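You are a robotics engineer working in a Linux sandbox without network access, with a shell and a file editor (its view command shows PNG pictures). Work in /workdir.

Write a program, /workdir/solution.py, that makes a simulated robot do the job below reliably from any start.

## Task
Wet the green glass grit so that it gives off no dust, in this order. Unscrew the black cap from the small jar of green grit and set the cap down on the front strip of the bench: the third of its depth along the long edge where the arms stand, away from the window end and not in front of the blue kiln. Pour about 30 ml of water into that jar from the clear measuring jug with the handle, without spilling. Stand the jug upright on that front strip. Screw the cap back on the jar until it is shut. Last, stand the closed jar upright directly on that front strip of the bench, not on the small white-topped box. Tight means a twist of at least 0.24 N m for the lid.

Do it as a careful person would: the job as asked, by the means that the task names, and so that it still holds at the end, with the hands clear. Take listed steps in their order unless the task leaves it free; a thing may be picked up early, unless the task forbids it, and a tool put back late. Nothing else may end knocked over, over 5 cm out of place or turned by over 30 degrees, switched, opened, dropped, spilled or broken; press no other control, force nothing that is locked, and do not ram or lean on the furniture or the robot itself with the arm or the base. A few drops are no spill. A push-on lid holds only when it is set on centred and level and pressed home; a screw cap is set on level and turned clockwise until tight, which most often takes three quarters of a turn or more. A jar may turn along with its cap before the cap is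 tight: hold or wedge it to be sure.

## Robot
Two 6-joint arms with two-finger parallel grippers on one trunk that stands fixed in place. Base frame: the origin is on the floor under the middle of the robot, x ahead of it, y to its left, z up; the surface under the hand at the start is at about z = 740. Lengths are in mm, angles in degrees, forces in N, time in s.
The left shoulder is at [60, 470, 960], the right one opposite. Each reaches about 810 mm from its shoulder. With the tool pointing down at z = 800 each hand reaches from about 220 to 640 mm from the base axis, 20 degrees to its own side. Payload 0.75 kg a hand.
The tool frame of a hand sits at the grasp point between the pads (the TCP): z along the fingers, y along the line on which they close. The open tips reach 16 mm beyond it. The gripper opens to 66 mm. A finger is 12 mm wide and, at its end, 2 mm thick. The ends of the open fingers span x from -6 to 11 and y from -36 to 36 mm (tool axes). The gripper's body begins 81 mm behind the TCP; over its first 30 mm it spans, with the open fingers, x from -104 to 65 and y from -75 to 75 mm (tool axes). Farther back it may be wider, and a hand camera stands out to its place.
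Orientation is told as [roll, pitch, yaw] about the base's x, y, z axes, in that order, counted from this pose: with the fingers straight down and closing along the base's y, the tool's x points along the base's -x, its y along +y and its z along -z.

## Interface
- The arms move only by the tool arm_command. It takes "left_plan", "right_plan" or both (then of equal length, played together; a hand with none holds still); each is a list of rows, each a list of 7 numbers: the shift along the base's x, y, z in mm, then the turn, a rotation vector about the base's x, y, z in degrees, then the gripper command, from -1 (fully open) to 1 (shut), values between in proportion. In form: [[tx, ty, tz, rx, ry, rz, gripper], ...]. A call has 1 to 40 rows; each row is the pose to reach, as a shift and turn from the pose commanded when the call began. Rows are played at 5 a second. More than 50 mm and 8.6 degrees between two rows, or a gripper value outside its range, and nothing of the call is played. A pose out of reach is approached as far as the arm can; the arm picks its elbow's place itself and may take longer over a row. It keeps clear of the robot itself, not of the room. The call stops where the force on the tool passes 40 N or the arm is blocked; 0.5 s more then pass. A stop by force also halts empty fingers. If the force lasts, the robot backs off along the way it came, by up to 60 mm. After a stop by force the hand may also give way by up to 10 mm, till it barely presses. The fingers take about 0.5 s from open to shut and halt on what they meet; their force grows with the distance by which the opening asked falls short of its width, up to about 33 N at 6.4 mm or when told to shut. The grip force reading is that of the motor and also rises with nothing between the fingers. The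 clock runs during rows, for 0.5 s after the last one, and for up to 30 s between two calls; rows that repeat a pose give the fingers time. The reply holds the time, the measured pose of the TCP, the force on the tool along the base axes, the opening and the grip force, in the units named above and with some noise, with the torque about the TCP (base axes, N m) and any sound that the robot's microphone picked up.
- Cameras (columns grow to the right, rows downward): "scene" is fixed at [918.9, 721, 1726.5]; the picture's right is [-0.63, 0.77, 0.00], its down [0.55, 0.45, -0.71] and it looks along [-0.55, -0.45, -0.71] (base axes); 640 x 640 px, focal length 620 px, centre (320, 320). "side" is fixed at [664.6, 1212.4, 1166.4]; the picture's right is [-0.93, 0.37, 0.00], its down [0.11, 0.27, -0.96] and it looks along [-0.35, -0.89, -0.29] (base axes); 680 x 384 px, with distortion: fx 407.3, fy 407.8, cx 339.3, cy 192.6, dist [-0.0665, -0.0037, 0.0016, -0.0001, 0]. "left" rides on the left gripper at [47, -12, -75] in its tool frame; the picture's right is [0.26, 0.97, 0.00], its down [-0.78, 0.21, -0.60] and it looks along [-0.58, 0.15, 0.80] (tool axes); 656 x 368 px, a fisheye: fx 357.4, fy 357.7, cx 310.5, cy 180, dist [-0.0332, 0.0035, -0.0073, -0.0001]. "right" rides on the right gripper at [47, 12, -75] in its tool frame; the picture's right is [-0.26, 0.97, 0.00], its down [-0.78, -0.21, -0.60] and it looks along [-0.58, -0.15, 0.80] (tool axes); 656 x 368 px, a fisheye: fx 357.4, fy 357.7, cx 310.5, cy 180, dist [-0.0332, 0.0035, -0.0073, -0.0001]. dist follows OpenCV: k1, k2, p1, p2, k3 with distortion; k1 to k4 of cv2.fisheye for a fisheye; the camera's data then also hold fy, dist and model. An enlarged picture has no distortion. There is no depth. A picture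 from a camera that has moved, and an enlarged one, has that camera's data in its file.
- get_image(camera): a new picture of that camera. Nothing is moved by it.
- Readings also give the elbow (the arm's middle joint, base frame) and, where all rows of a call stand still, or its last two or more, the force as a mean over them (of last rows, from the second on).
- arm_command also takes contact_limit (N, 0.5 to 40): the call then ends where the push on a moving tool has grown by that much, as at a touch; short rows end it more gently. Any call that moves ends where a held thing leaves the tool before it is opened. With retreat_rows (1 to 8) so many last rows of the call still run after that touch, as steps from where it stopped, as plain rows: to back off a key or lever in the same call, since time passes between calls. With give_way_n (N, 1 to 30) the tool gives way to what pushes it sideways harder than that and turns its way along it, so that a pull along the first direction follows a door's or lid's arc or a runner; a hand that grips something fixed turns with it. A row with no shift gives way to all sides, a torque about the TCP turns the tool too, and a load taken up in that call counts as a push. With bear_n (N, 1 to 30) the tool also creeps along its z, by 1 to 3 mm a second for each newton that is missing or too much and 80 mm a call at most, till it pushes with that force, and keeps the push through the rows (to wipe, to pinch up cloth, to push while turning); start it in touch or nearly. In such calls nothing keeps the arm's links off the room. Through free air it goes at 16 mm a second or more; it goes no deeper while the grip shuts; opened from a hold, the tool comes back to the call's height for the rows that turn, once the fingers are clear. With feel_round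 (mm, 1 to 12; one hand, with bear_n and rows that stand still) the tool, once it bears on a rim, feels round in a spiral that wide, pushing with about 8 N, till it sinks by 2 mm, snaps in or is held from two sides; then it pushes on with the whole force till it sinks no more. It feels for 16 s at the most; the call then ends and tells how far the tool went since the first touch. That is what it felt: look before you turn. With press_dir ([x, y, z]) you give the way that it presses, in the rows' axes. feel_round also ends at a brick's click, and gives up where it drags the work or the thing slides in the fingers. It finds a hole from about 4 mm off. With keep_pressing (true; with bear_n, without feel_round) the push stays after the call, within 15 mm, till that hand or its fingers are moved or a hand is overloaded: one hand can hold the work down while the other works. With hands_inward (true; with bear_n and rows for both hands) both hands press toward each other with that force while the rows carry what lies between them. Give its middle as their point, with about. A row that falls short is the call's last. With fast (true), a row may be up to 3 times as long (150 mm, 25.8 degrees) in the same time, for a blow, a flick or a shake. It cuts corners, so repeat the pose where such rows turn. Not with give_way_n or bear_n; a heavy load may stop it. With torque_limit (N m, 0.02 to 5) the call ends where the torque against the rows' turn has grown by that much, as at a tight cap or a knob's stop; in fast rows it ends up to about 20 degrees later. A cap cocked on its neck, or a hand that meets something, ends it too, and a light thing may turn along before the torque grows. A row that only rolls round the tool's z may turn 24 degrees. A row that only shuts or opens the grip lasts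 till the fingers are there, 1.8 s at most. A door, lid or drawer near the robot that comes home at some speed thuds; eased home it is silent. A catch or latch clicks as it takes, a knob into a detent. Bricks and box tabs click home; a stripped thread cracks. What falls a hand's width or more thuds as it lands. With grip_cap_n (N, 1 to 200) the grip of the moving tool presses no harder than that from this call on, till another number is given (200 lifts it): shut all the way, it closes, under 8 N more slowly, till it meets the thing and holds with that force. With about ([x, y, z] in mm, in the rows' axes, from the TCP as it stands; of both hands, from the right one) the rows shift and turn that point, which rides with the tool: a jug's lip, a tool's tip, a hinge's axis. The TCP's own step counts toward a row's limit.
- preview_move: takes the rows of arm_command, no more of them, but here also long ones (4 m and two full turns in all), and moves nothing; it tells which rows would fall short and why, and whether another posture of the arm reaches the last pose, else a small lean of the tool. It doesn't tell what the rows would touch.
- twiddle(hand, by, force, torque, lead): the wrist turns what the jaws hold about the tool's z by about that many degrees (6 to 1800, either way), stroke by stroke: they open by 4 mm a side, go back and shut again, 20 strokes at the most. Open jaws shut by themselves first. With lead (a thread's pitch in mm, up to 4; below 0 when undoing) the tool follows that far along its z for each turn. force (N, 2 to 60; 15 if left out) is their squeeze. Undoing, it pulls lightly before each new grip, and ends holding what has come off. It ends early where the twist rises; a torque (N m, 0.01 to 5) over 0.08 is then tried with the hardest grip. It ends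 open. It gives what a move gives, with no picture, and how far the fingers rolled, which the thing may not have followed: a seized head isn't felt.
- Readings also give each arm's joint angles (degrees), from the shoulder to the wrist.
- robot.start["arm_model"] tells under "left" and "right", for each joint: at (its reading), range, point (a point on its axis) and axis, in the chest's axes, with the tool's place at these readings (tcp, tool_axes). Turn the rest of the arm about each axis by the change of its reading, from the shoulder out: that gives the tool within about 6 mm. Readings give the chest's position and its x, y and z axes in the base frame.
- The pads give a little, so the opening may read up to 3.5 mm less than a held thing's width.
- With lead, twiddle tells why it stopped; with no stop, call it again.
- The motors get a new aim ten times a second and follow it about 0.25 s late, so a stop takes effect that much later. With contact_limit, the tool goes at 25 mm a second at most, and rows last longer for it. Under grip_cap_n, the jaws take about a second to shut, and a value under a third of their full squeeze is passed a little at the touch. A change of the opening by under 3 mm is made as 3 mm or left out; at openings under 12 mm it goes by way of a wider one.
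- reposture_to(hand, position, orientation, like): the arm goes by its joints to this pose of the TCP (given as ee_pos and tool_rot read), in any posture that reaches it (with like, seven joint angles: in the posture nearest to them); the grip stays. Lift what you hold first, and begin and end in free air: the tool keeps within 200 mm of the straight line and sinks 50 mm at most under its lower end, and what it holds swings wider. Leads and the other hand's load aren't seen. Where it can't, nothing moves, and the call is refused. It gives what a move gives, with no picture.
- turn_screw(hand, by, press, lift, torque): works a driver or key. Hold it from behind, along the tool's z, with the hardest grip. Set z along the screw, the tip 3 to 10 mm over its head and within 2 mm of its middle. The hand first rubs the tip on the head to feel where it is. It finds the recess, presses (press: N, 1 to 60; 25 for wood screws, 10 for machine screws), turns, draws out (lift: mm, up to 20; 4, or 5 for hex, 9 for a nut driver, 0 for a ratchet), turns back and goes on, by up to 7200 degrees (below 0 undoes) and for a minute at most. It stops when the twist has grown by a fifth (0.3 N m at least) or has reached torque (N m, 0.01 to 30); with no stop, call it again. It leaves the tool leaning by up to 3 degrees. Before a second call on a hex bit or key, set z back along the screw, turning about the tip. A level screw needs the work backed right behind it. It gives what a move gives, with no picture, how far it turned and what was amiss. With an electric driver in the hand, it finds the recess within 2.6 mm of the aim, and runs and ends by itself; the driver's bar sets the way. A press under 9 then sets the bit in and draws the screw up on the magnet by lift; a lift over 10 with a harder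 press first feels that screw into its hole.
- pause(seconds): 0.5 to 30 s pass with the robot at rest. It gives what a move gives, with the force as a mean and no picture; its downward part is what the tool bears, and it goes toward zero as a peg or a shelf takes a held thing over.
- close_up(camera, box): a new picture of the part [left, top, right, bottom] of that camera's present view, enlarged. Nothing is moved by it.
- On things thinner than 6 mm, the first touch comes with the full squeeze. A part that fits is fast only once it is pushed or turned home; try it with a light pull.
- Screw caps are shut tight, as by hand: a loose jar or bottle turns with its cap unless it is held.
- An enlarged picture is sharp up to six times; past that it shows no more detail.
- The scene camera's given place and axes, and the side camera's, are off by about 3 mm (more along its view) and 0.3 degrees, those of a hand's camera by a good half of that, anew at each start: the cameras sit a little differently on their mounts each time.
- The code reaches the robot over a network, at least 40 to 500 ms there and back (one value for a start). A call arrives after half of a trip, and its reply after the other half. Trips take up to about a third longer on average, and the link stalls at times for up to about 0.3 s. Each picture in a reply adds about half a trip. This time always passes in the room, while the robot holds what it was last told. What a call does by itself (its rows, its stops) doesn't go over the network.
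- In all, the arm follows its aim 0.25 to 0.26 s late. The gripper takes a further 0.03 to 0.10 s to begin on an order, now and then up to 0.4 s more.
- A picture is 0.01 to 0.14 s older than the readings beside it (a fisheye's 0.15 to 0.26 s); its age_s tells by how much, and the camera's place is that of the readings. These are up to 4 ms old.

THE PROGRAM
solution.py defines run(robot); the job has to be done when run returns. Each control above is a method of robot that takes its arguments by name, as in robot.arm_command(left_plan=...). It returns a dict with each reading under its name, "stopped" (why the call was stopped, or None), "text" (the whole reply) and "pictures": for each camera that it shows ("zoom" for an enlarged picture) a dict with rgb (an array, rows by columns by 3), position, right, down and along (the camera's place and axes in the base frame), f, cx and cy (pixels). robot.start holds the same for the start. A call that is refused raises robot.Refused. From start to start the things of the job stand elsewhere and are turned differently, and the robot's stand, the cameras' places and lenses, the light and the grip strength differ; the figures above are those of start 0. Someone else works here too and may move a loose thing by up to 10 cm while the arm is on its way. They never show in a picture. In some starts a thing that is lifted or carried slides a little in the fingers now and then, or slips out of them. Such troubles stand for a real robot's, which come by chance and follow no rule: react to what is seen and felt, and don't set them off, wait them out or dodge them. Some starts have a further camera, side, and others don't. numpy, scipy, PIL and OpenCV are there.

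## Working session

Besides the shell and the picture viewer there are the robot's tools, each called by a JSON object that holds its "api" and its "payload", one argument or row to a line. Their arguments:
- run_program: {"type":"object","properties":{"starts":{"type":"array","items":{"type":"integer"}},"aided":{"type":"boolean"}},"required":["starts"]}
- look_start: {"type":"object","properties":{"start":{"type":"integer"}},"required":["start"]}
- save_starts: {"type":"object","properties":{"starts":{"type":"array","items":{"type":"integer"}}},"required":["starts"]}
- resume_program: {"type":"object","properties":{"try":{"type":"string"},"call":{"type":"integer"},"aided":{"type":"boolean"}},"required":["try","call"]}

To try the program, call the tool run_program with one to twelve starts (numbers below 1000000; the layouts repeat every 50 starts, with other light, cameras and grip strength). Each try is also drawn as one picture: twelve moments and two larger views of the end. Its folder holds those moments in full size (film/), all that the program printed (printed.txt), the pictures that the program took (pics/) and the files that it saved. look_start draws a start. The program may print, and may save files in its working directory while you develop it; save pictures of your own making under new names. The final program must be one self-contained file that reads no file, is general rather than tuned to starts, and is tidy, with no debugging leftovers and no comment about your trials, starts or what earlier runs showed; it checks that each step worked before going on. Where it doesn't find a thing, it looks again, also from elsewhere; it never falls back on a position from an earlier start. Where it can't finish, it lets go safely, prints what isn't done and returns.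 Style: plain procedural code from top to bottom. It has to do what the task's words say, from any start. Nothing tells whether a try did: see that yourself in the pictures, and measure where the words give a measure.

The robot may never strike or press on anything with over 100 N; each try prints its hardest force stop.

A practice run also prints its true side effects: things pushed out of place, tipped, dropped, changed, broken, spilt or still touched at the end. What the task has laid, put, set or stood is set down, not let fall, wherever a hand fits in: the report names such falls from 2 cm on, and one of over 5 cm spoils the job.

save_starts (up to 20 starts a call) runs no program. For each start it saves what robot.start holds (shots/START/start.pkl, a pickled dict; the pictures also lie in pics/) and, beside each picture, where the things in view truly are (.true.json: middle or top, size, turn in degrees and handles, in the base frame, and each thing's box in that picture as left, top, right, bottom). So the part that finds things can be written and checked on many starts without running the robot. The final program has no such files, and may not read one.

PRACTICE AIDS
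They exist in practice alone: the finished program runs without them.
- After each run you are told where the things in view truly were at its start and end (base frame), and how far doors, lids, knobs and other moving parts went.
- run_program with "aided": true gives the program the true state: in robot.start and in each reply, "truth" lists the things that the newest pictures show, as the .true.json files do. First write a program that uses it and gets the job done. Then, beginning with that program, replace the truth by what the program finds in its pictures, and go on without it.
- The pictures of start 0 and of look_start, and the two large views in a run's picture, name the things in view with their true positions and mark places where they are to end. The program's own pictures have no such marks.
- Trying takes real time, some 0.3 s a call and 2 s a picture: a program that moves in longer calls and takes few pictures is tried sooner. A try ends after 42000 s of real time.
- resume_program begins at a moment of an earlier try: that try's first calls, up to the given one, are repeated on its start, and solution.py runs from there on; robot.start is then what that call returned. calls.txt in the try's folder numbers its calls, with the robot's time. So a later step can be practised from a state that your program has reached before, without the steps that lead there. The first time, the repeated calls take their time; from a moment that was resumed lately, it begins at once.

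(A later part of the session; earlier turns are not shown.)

View /workdir/view/a.png

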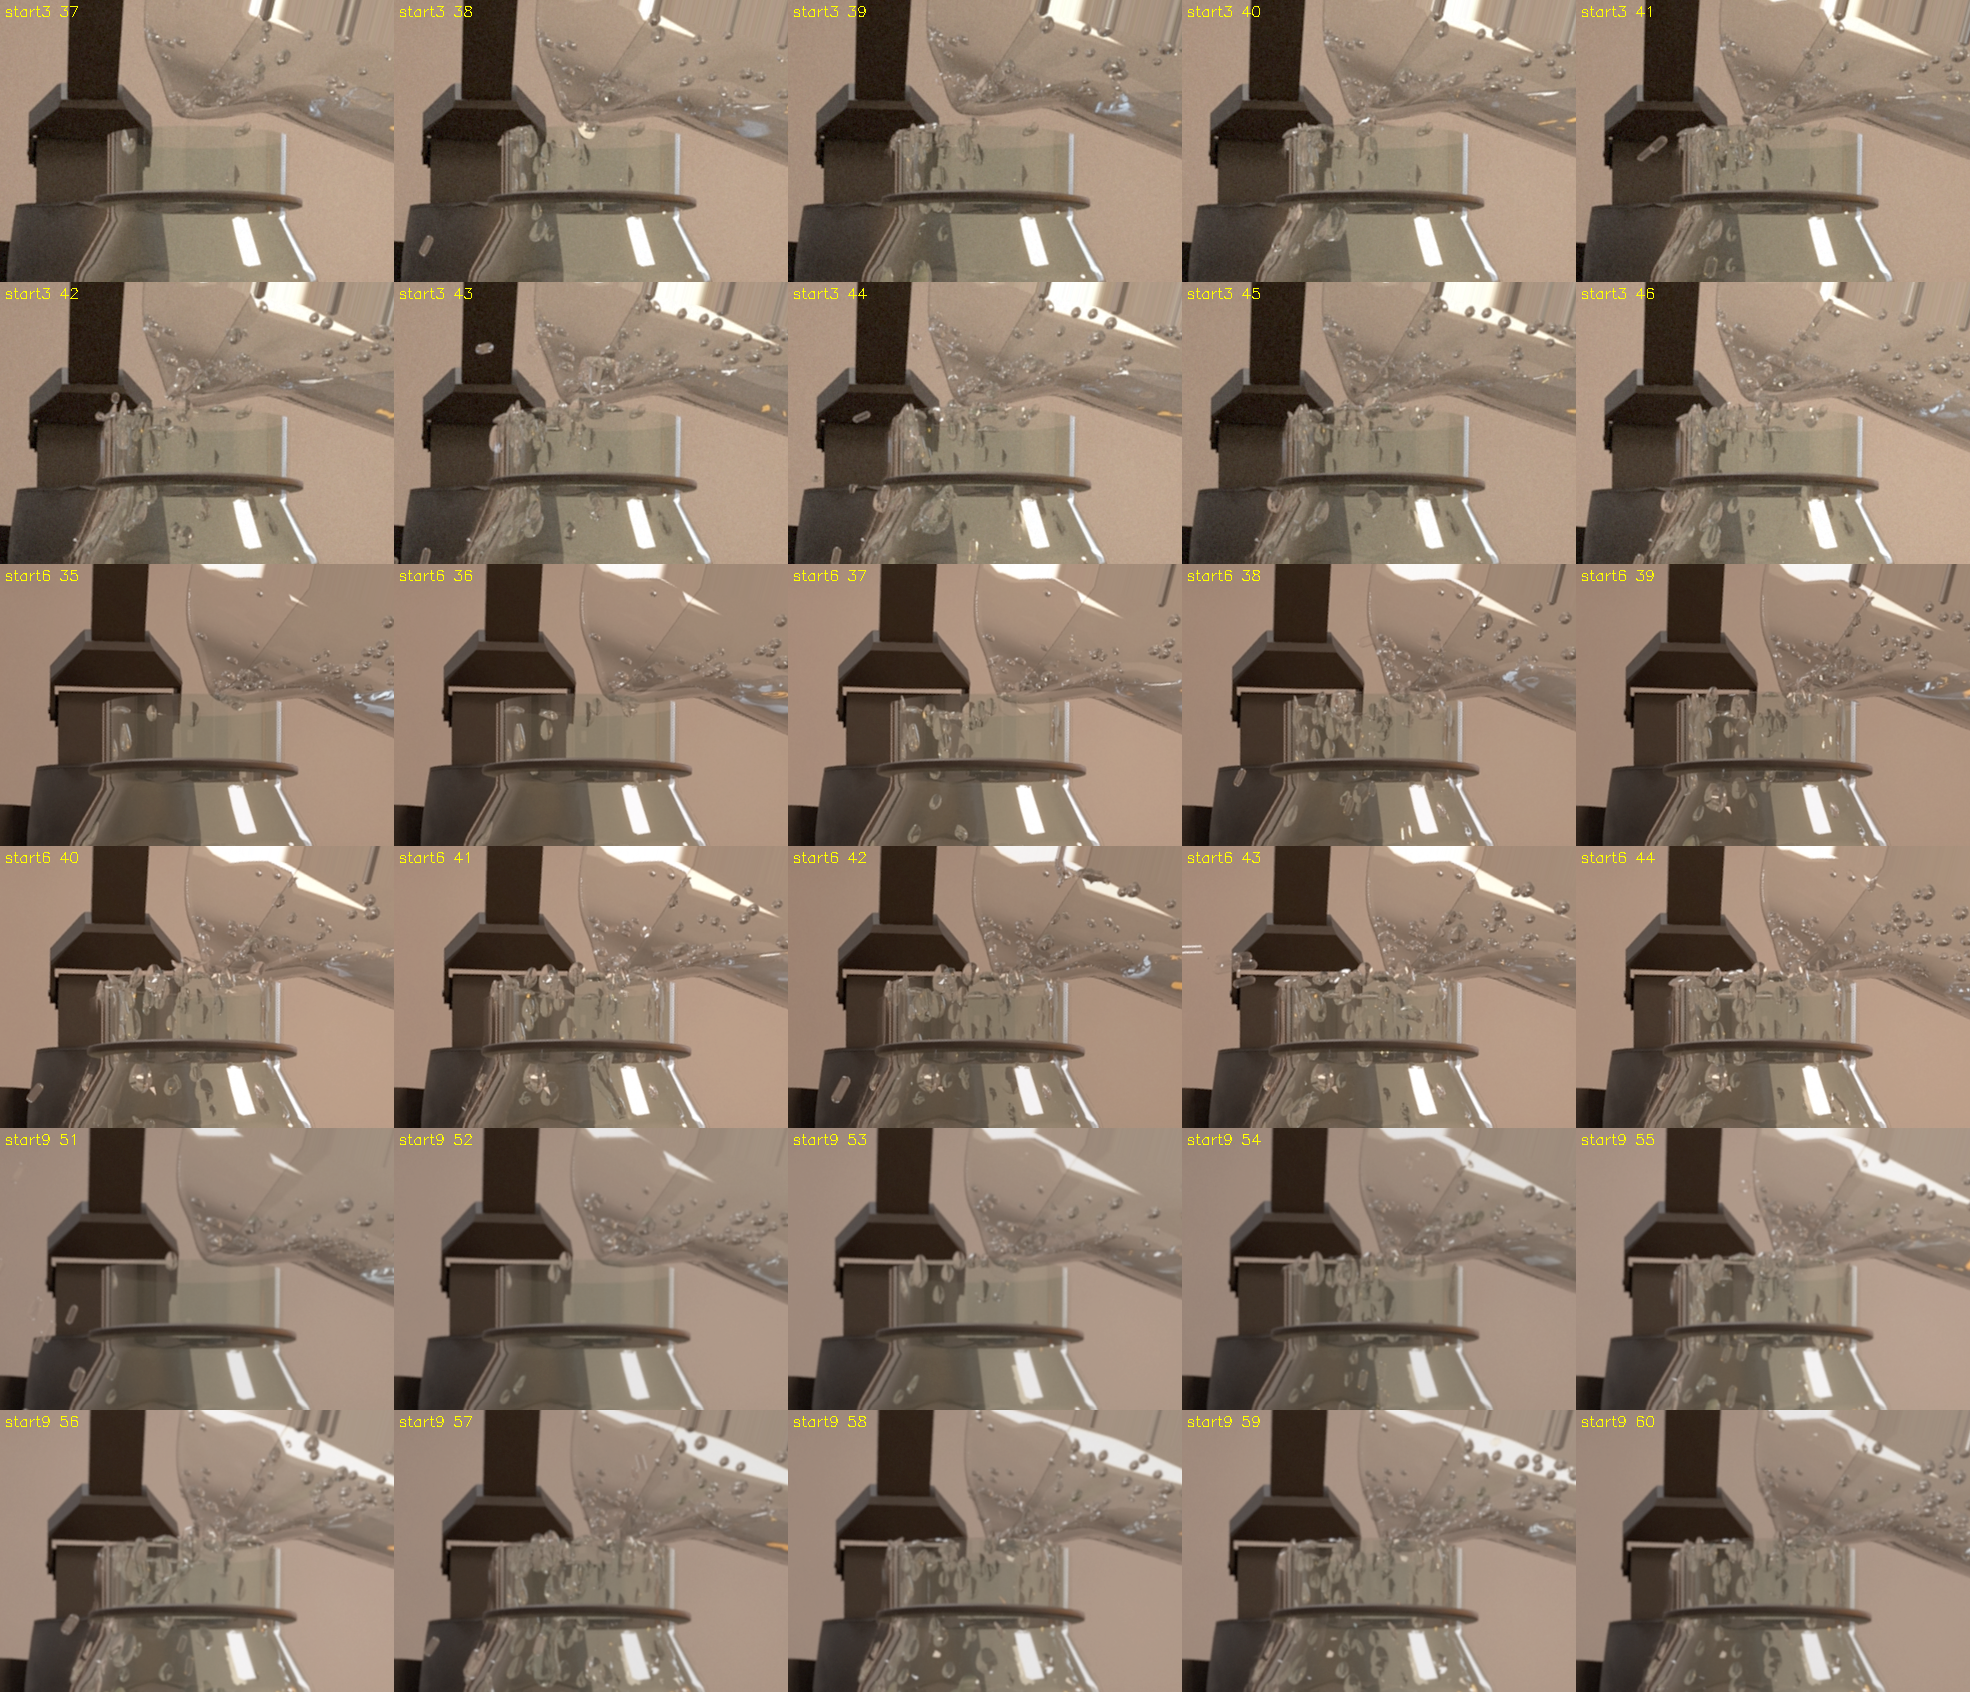

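```bash
cd /workdir && wc -l *.py && cat arm.py
```

```text
    51 ana1.py
    19 ana2.py
    44 ana3.py
   333 arm.py
   359 core.py
    76 devt.py
    16 dv.py
   606 job.py
   134 job0.py
   577 job_026.py
    13 lg.py
   112 lib.py
   108 old_fitting.py
   287 see.py
   281 see_026.py
    11 sheet.py
    18 solution.py
    18 t1.py
    27 t10.py
     8 t11.py
    20 t12.py
     9 t13.py
    20 t14.py
    25 t15.py
    19 t16.py
    13 t17.py
    15 t18.py
    27 t19.py
    16 t2.py
    25 t20.py
    10 t21.py
    39 t22.py
    18 t23.py
    12 t24.py
    26 t25.py
     8 t26.py
    17 t27.py
     8 t3.py
    12 t4.py
    23 t5.py
    20 t6.py
    10 t7.py
    30 t8.py
    19 t9.py
    34 vis.py
  3573 total
import time

import cv2
import numpy as np
from scipy.optimize import least_squares
from scipy.spatial.transform import Rotation

UP = np.array([0., 0., 1.])
DOWNWARD = np.diag([-1., 1., -1.])
LEVEL = np.eye(3)
JOINTS = [0, 1, 3, 4, 5, 6]
SLACK = np.array([.08, .9, .2, .1, .06, .12])
SHOULDER = {'left': np.array([60., 470., 0.]), 'right': np.array([60., -470., 0.])}
BENCH = 740.
BOX_TOP = BENCH + 66
CAP_SEAT = 64.5
S = {}


class Stuck(Exception):
    """The job cannot go on."""


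class Missed(Stuck):
    """A step did not work and is worth another try."""


def turn(vector):
    return cv2.Rodrigues(np.radians(np.array(vector, float)))[0]


def rotvec(matrix):
    return Rotation.from_matrix(matrix).as_rotvec(degrees=True)


def norm(v):
    return float(np.linalg.norm(v))


def wrap(degrees):
    return (degrees + 180) % 360 - 180


def heading(degrees):
    a = np.radians(degrees)
    return np.stack([np.cos(a), np.sin(a), 0 * a], -1)


def bearing(v):
    return float(np.degrees(np.arctan2(v[1], v[0])))


def course_to(hand, point):
    return bearing(point - SHOULDER[hand])


def at_height(point, z):
    return np.array([point[0], point[1], z], float)


def aim(course, dip, roll=0.):
    """Tool axes whose fingers point along a compass course, dipped below level and rolled."""
    return turn([0, 0, course]) @ turn([0, dip - 90, 0]) @ DOWNWARD @ turn([0, 0, roll])


def forward(hand, q, errors=None):
    """Tool pose at joint angles q; errors are six joint offsets, a tool shift and a base shift."""
    model = S['model'][hand]
    angles = q - model['at'] + (0 if errors is None else errors[:6])
    R, t = np.eye(3), np.zeros(3)
    for axis, angle, point in zip(model['axis'], angles, model['point']):
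        step = turn(axis * angle)
        t, R = t + R @ (point - step @ point), R @ step
    P, R = R @ model['tcp'] + t, R @ model['tool']
    return (P, R) if errors is None else (P + R @ errors[6:9] + errors[9:], R)


def joints(hand):
    return np.array(S['now'][hand + '_joint angles'])[JOINTS]


def opening(hand):
    return S['now'][hand + '_opening']


def read_pose(hand):
    now = S['now']
    return (np.array(now[hand + '_ee_pos']),
            Rotation.from_euler('xyz', now[hand + '_tool_rot'], degrees=True).as_matrix() @ DOWNWARD)


def pose(hand):
    """The read tool pose with the calibration applied."""
    q = joints(hand)
    (P, R), (P0, R0), (P1, R1) = read_pose(hand), forward(hand, q), forward(hand, q, S['errors'][hand])
    return P + P1 - P0, R1 @ R0.T @ R


def inverse(hand, P, R, seed=None):
    """Joint angles nearest to the seed that give this pose, and how far they miss it."""
    low, high = S['model'][hand]['range'].T + np.outer([1, -1], [5, 1.5, 5, 5, 3, 5])
    seed = np.clip(joints(hand) if seed is None else seed, low + .1, high - .1)

    def miss(q):
        p, r = forward(hand, q, S['errors'][hand])
        return np.r_[p - P, 4 * rotvec(r @ R.T)]
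    fit = least_squares(miss, seed, bounds=(low, high), xtol=1e-5, max_nfev=40)
    return fit.x, norm(fit.fun)


def call(control, **arguments):
    reply = getattr(S['robot'], control)(**arguments)
    if 'left_ee_pos' in reply:
        S['now'] = reply
    S['moved'] |= {hand for hand in SHOULDER if hand + '_plan' in arguments or arguments.get('hand') == hand}
    return reply


def check_hold(hand):
    what, width = S['holds'][hand]
    if what and opening(hand) < width / 3:
        S['holds'][hand] = None, 0.
        raise Missed('the %s slipped out of the %s hand' % (what, hand))


def follow(hand, path, relax=True, **options):
    """Moves through the joint angles of the path, taking up each joint's friction as it reverses."""
    q, slack = joints(hand), S['slack'][hand]
    sag = S['aim'][hand] - q - slack
    stations = [(S['aim'][hand], slack)]
    for before, after in zip([q] + list(path), path):
        slack = np.clip(slack + 8 * (after - before), -SLACK, SLACK)
        last, goal = stations[-1][0], after + sag + slack
        (P0, R0), (P1, R1) = forward(hand, last), forward(hand, goal)
        n = int(max(norm(P1 - P0) / 46, norm(rotvec(R1 @ R0.T)) / 8.2)) + 1
        stations += [(last + (goal - last) * k / n, slack) for k in range(1, n + 1)]
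    stations = stations[1:] + [stations[-1], (path[-1] + sag, 0 * slack)] * relax
    while stations:
        (P0, R0), rows, played = forward(hand, S['aim'][hand]), [], [S['aim'][hand]]
        while stations and len(rows) < 40 and (not rows or norm(rows[-1][3:6]) < 165):
            S['aim'][hand], S['slack'][hand] = stations.pop(0)
            P, R = forward(hand, S['aim'][hand])
            rows.append([*map(float, P - P0), *map(float, rotvec(R @ R0.T)), S['grip'][hand]])
            played.append(S['aim'][hand])
        reply = call('arm_command', **{hand + '_plan': rows}, **options)
        if 'measured one' in reply['text']:
            S['aim'][hand], S['slack'][hand] = joints(hand), np.zeros(6)
        elif reply['stopped']:
            way = np.concatenate([np.linspace(a, b, 9) for a, b in zip(played, played[1:])])
            P, R = read_pose(hand)
            S['aim'][hand] = min(way, key=lambda q: norm(forward(hand, q)[0] - P) + norm(rotvec(forward(hand, q)[1] @ R.T)))
            S['slack'][hand] = np.zeros(6)
        elif 'out of reach' in reply['text']:
            S['aim'][hand] = joints(hand) + sag + S['slack'][hand]
        check_hold(hand)
        if reply['stopped']:
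            break
    return reply['stopped']


def eased(n):
    """Fractions of a move that starts and ends gently and takes n rows at full speed."""
    speed = np.ones(n) if n < 3 else np.r_[.3, .7, np.ones(n - 2), .7, .3]
    return np.cumsum(speed) / speed.sum()


def through(hand, poses):
    """Joint path through the poses, or None where the arm cannot take them."""
    path = [joints(hand)]
    for P, R in poses:
        q, miss = inverse(hand, P, R, path[-1])
        if miss > 6:
            return None
        path.append(q)
    return path[1:]


def move(hand, P, R, step=30., swing=6., within=None, **options):
    """Moves the tool along a straight line; with within, corrects until it is that near."""
    for _ in range(4):
        P0, R0 = forward(hand, joints(hand), S['errors'][hand])
        P1 = P + P0 - pose(hand)[0]
        twist = rotvec(R @ R0.T)
        n = int(max(norm(P1 - P0) / step, norm(twist) / swing)) + 1
        path = through(hand, [(P0 + (P1 - P0) * s, turn(twist * s) @ R0) for s in eased(n)])
        if path is None:
            raise Stuck('the %s arm cannot reach %s' % (hand, np.round(P)))
        stopped = follow(hand, path, **options)
        if stopped or within is None or norm((pose(hand)[0] - P) * [1, 1, .5]) < within:
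            break
    return stopped


def shift(hand, by, **options):
    P, R = pose(hand)
    return move(hand, P + by, R, **options)


def travel(hand, q, step=40., swing=7.5):
    """Moves all joints evenly to q."""
    q0 = joints(hand)
    poses = [forward(hand, q0 + (q - q0) * s) for s in np.linspace(0, 1, 11)]
    pace = max(max(norm(a[0] - b[0]) / step, norm(rotvec(a[1] @ b[1].T)) / swing) for a, b in zip(poses, poses[1:]))
    return follow(hand, [q0 + (q - q0) * s for s in eased(int(10 * pace) + 1)])


def reposture(hand, q):
    """Goes to q by the joints, also where the wrist has to bend the other way."""
    P, R = forward(hand, q)
    orientation = Rotation.from_matrix(R @ DOWNWARD).as_euler('xyz', degrees=True)
    try:
        reply = call('reposture_to', hand=hand, position=P.tolist(), orientation=orientation.tolist(),
                     like=np.insert(q, 2, 0).tolist())
    except S['robot'].Refused as refusal:
        print('   REFUSED', refusal, q - joints(hand))  # dev
        return travel(hand, q)
    S['aim'][hand] = joints(hand) if reply['stopped'] else q
    S['slack'][hand] = np.clip(S['aim'][hand] - joints(hand), -SLACK, SLACK)
    check_hold(hand)
    return reply['stopped']


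def roll(hand, angle, rise=0., step=8., **options):
    """Turns the last joint alone (clockwise from above is positive), rising as a thread would."""
    q, (P, R) = joints(hand), forward(hand, joints(hand), S['errors'][hand])
    change = inverse(hand, P + rise * UP, R)[0] - q + np.eye(6)[5] * angle
    n = int(abs(angle) / step) + 1
    return follow(hand, [q + change * k / n for k in range(1, n + 1)], **options)


def fingers(hand, width, rows=3):
    S['grip'][hand] = float(np.clip(1 - width / 33, -1, 1))
    call('arm_command', **{hand + '_plan': [[0, 0, 0, 0, 0, 0, S['grip'][hand]]] * rows})
    return opening(hand)


def begin(robot):
    start = robot.start
    S.clear()
    S.update(robot=robot, now=start, view=dict(start['pictures']), model={}, mount={}, errors={}, sights={},
             grip={}, aim={}, slack={}, gape={}, holds={}, moved=set(), shut=True)
    chest = np.array(start['chest position'])
    for hand, model in start['arm_model'].items():
        axis = np.array(model['axis'])[JOINTS]
        S['model'][hand] = dict(axis=axis / np.linalg.norm(axis, axis=1)[:, None], at=np.array(model['at'])[JOINTS],
                                point=np.array(model['point'])[JOINTS] + chest, tcp=model['tcp'] + chest,
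                                range=np.array(model['range'])[JOINTS],
                                tool=Rotation.from_matrix(np.array(model['tool_axes']).T).as_matrix())
        picture, (P, R) = start['pictures'][hand], read_pose(hand)
        S['mount'][hand] = (R.T @ (picture['position'] - P), camera_axes(picture) @ R)
        S['errors'][hand], S['sights'][hand], S['grip'][hand] = np.zeros(12), [], -1.
        S['aim'][hand], S['slack'][hand] = inverse(hand, P, DOWNWARD)[0], np.zeros(6)
        S['gape'][hand], S['holds'][hand] = 66, (None, 0.)


def camera_axes(picture):
    return np.array([picture['right'], picture['down'], picture['along']])


def project(picture, points):
    d = (points - picture['position']) @ camera_axes(picture).T
    x, y, z = d[..., 0], d[..., 1], d[..., 2]
    if picture.get('model') == 'fisheye':
        r, k = np.hypot(x, y) + 1e-9, picture['dist']
        t = np.minimum(np.arctan2(r, z), 1.4)
        scale = t * (1 + k[0] * t ** 2 + k[1] * t ** 4 + k[2] * t ** 6 + k[3] * t ** 8) / r
    else:
        scale = 1 / np.maximum(z, 1.)
    return np.stack([picture['cx'] + picture['f'] * x * scale,
                     picture['cy'] + picture.get('fy', picture['f']) * y * scale], -1)


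def sample(image, uv):
    flat = uv.reshape(-1, 2).astype(np.float32) - .5
    grid = np.resize(flat, (len(flat) // 1024 + 1, 1024, 2))
    values = cv2.remap(image, grid, None, cv2.INTER_LINEAR, borderMode=cv2.BORDER_REPLICATE)
    return values.reshape((-1,) + image.shape[2:])[:len(flat)].reshape(uv.shape[:-1] + image.shape[2:])


def inside(picture, uv, margin=3):
    return ((uv > margin) & (uv < np.array(picture['rgb'].shape[1::-1]) - margin)).all(-1)


def shifted(picture, by, R, about):
    return dict(picture, position=about + by + R @ (picture['position'] - about),
                **{axis: R @ picture[axis] for axis in ('right', 'down', 'along')})


def corrected(camera, picture):
    if camera not in S['model']:
        return picture
    (P0, R0), (P1, R1) = read_pose(camera), pose(camera)
    return shifted(picture, P1 - P0, R1 @ R0.T, P0)


def settle(camera):
    """A picture is older than its readings, so a hand that has just moved has to stand for a moment."""
    if camera in S['moved']:
        time.sleep(.4)
        S['moved'].clear()


def look(camera):
    settle(camera)
    S['view'][camera] = corrected(camera, call('get_image', camera=camera)['pictures'][camera])
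    return S['view'][camera]


def zoom(camera, point, radius):
    """An enlarged picture of what lies within the radius of the point."""
    settle(camera)
    view = S['view'][camera]
    if camera in S['model']:
        (P, R), (place, axes) = pose(camera), S['mount'][camera]
        view = dict(view, position=P + R @ place, **dict(zip(('right', 'down', 'along'), axes @ R.T)))
    size = np.array(view['rgb'].shape[1::-1])
    half = radius * view['f'] / norm(point - view['position'])
    middle = np.clip(project(view, point), 10, size - 10)
    box = np.r_[np.maximum(middle - half, 0), np.minimum(middle + half, size)]
    return corrected(camera, call('close_up', camera=camera, box=box.tolist())['pictures']['zoom'])


def centre(hand, point, goal, within=.5):
    """Brings a point of the tool frame over the goal, by the waist and the wrist's pitch alone."""
    for _ in range(6):
        q, (P, R) = joints(hand), pose(hand)
        miss = (goal - P - R @ point)[:2]
        if norm(miss) < within:
            break
        steps = np.eye(6)[[0, 4]]
        places = [p + r @ point for p, r in (forward(hand, q + step) for step in (0, *steps))]
        follow(hand, [q + np.linalg.solve((places[1:] - places[0])[:, :2].T, miss) @ steps])
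    return norm(miss)
```

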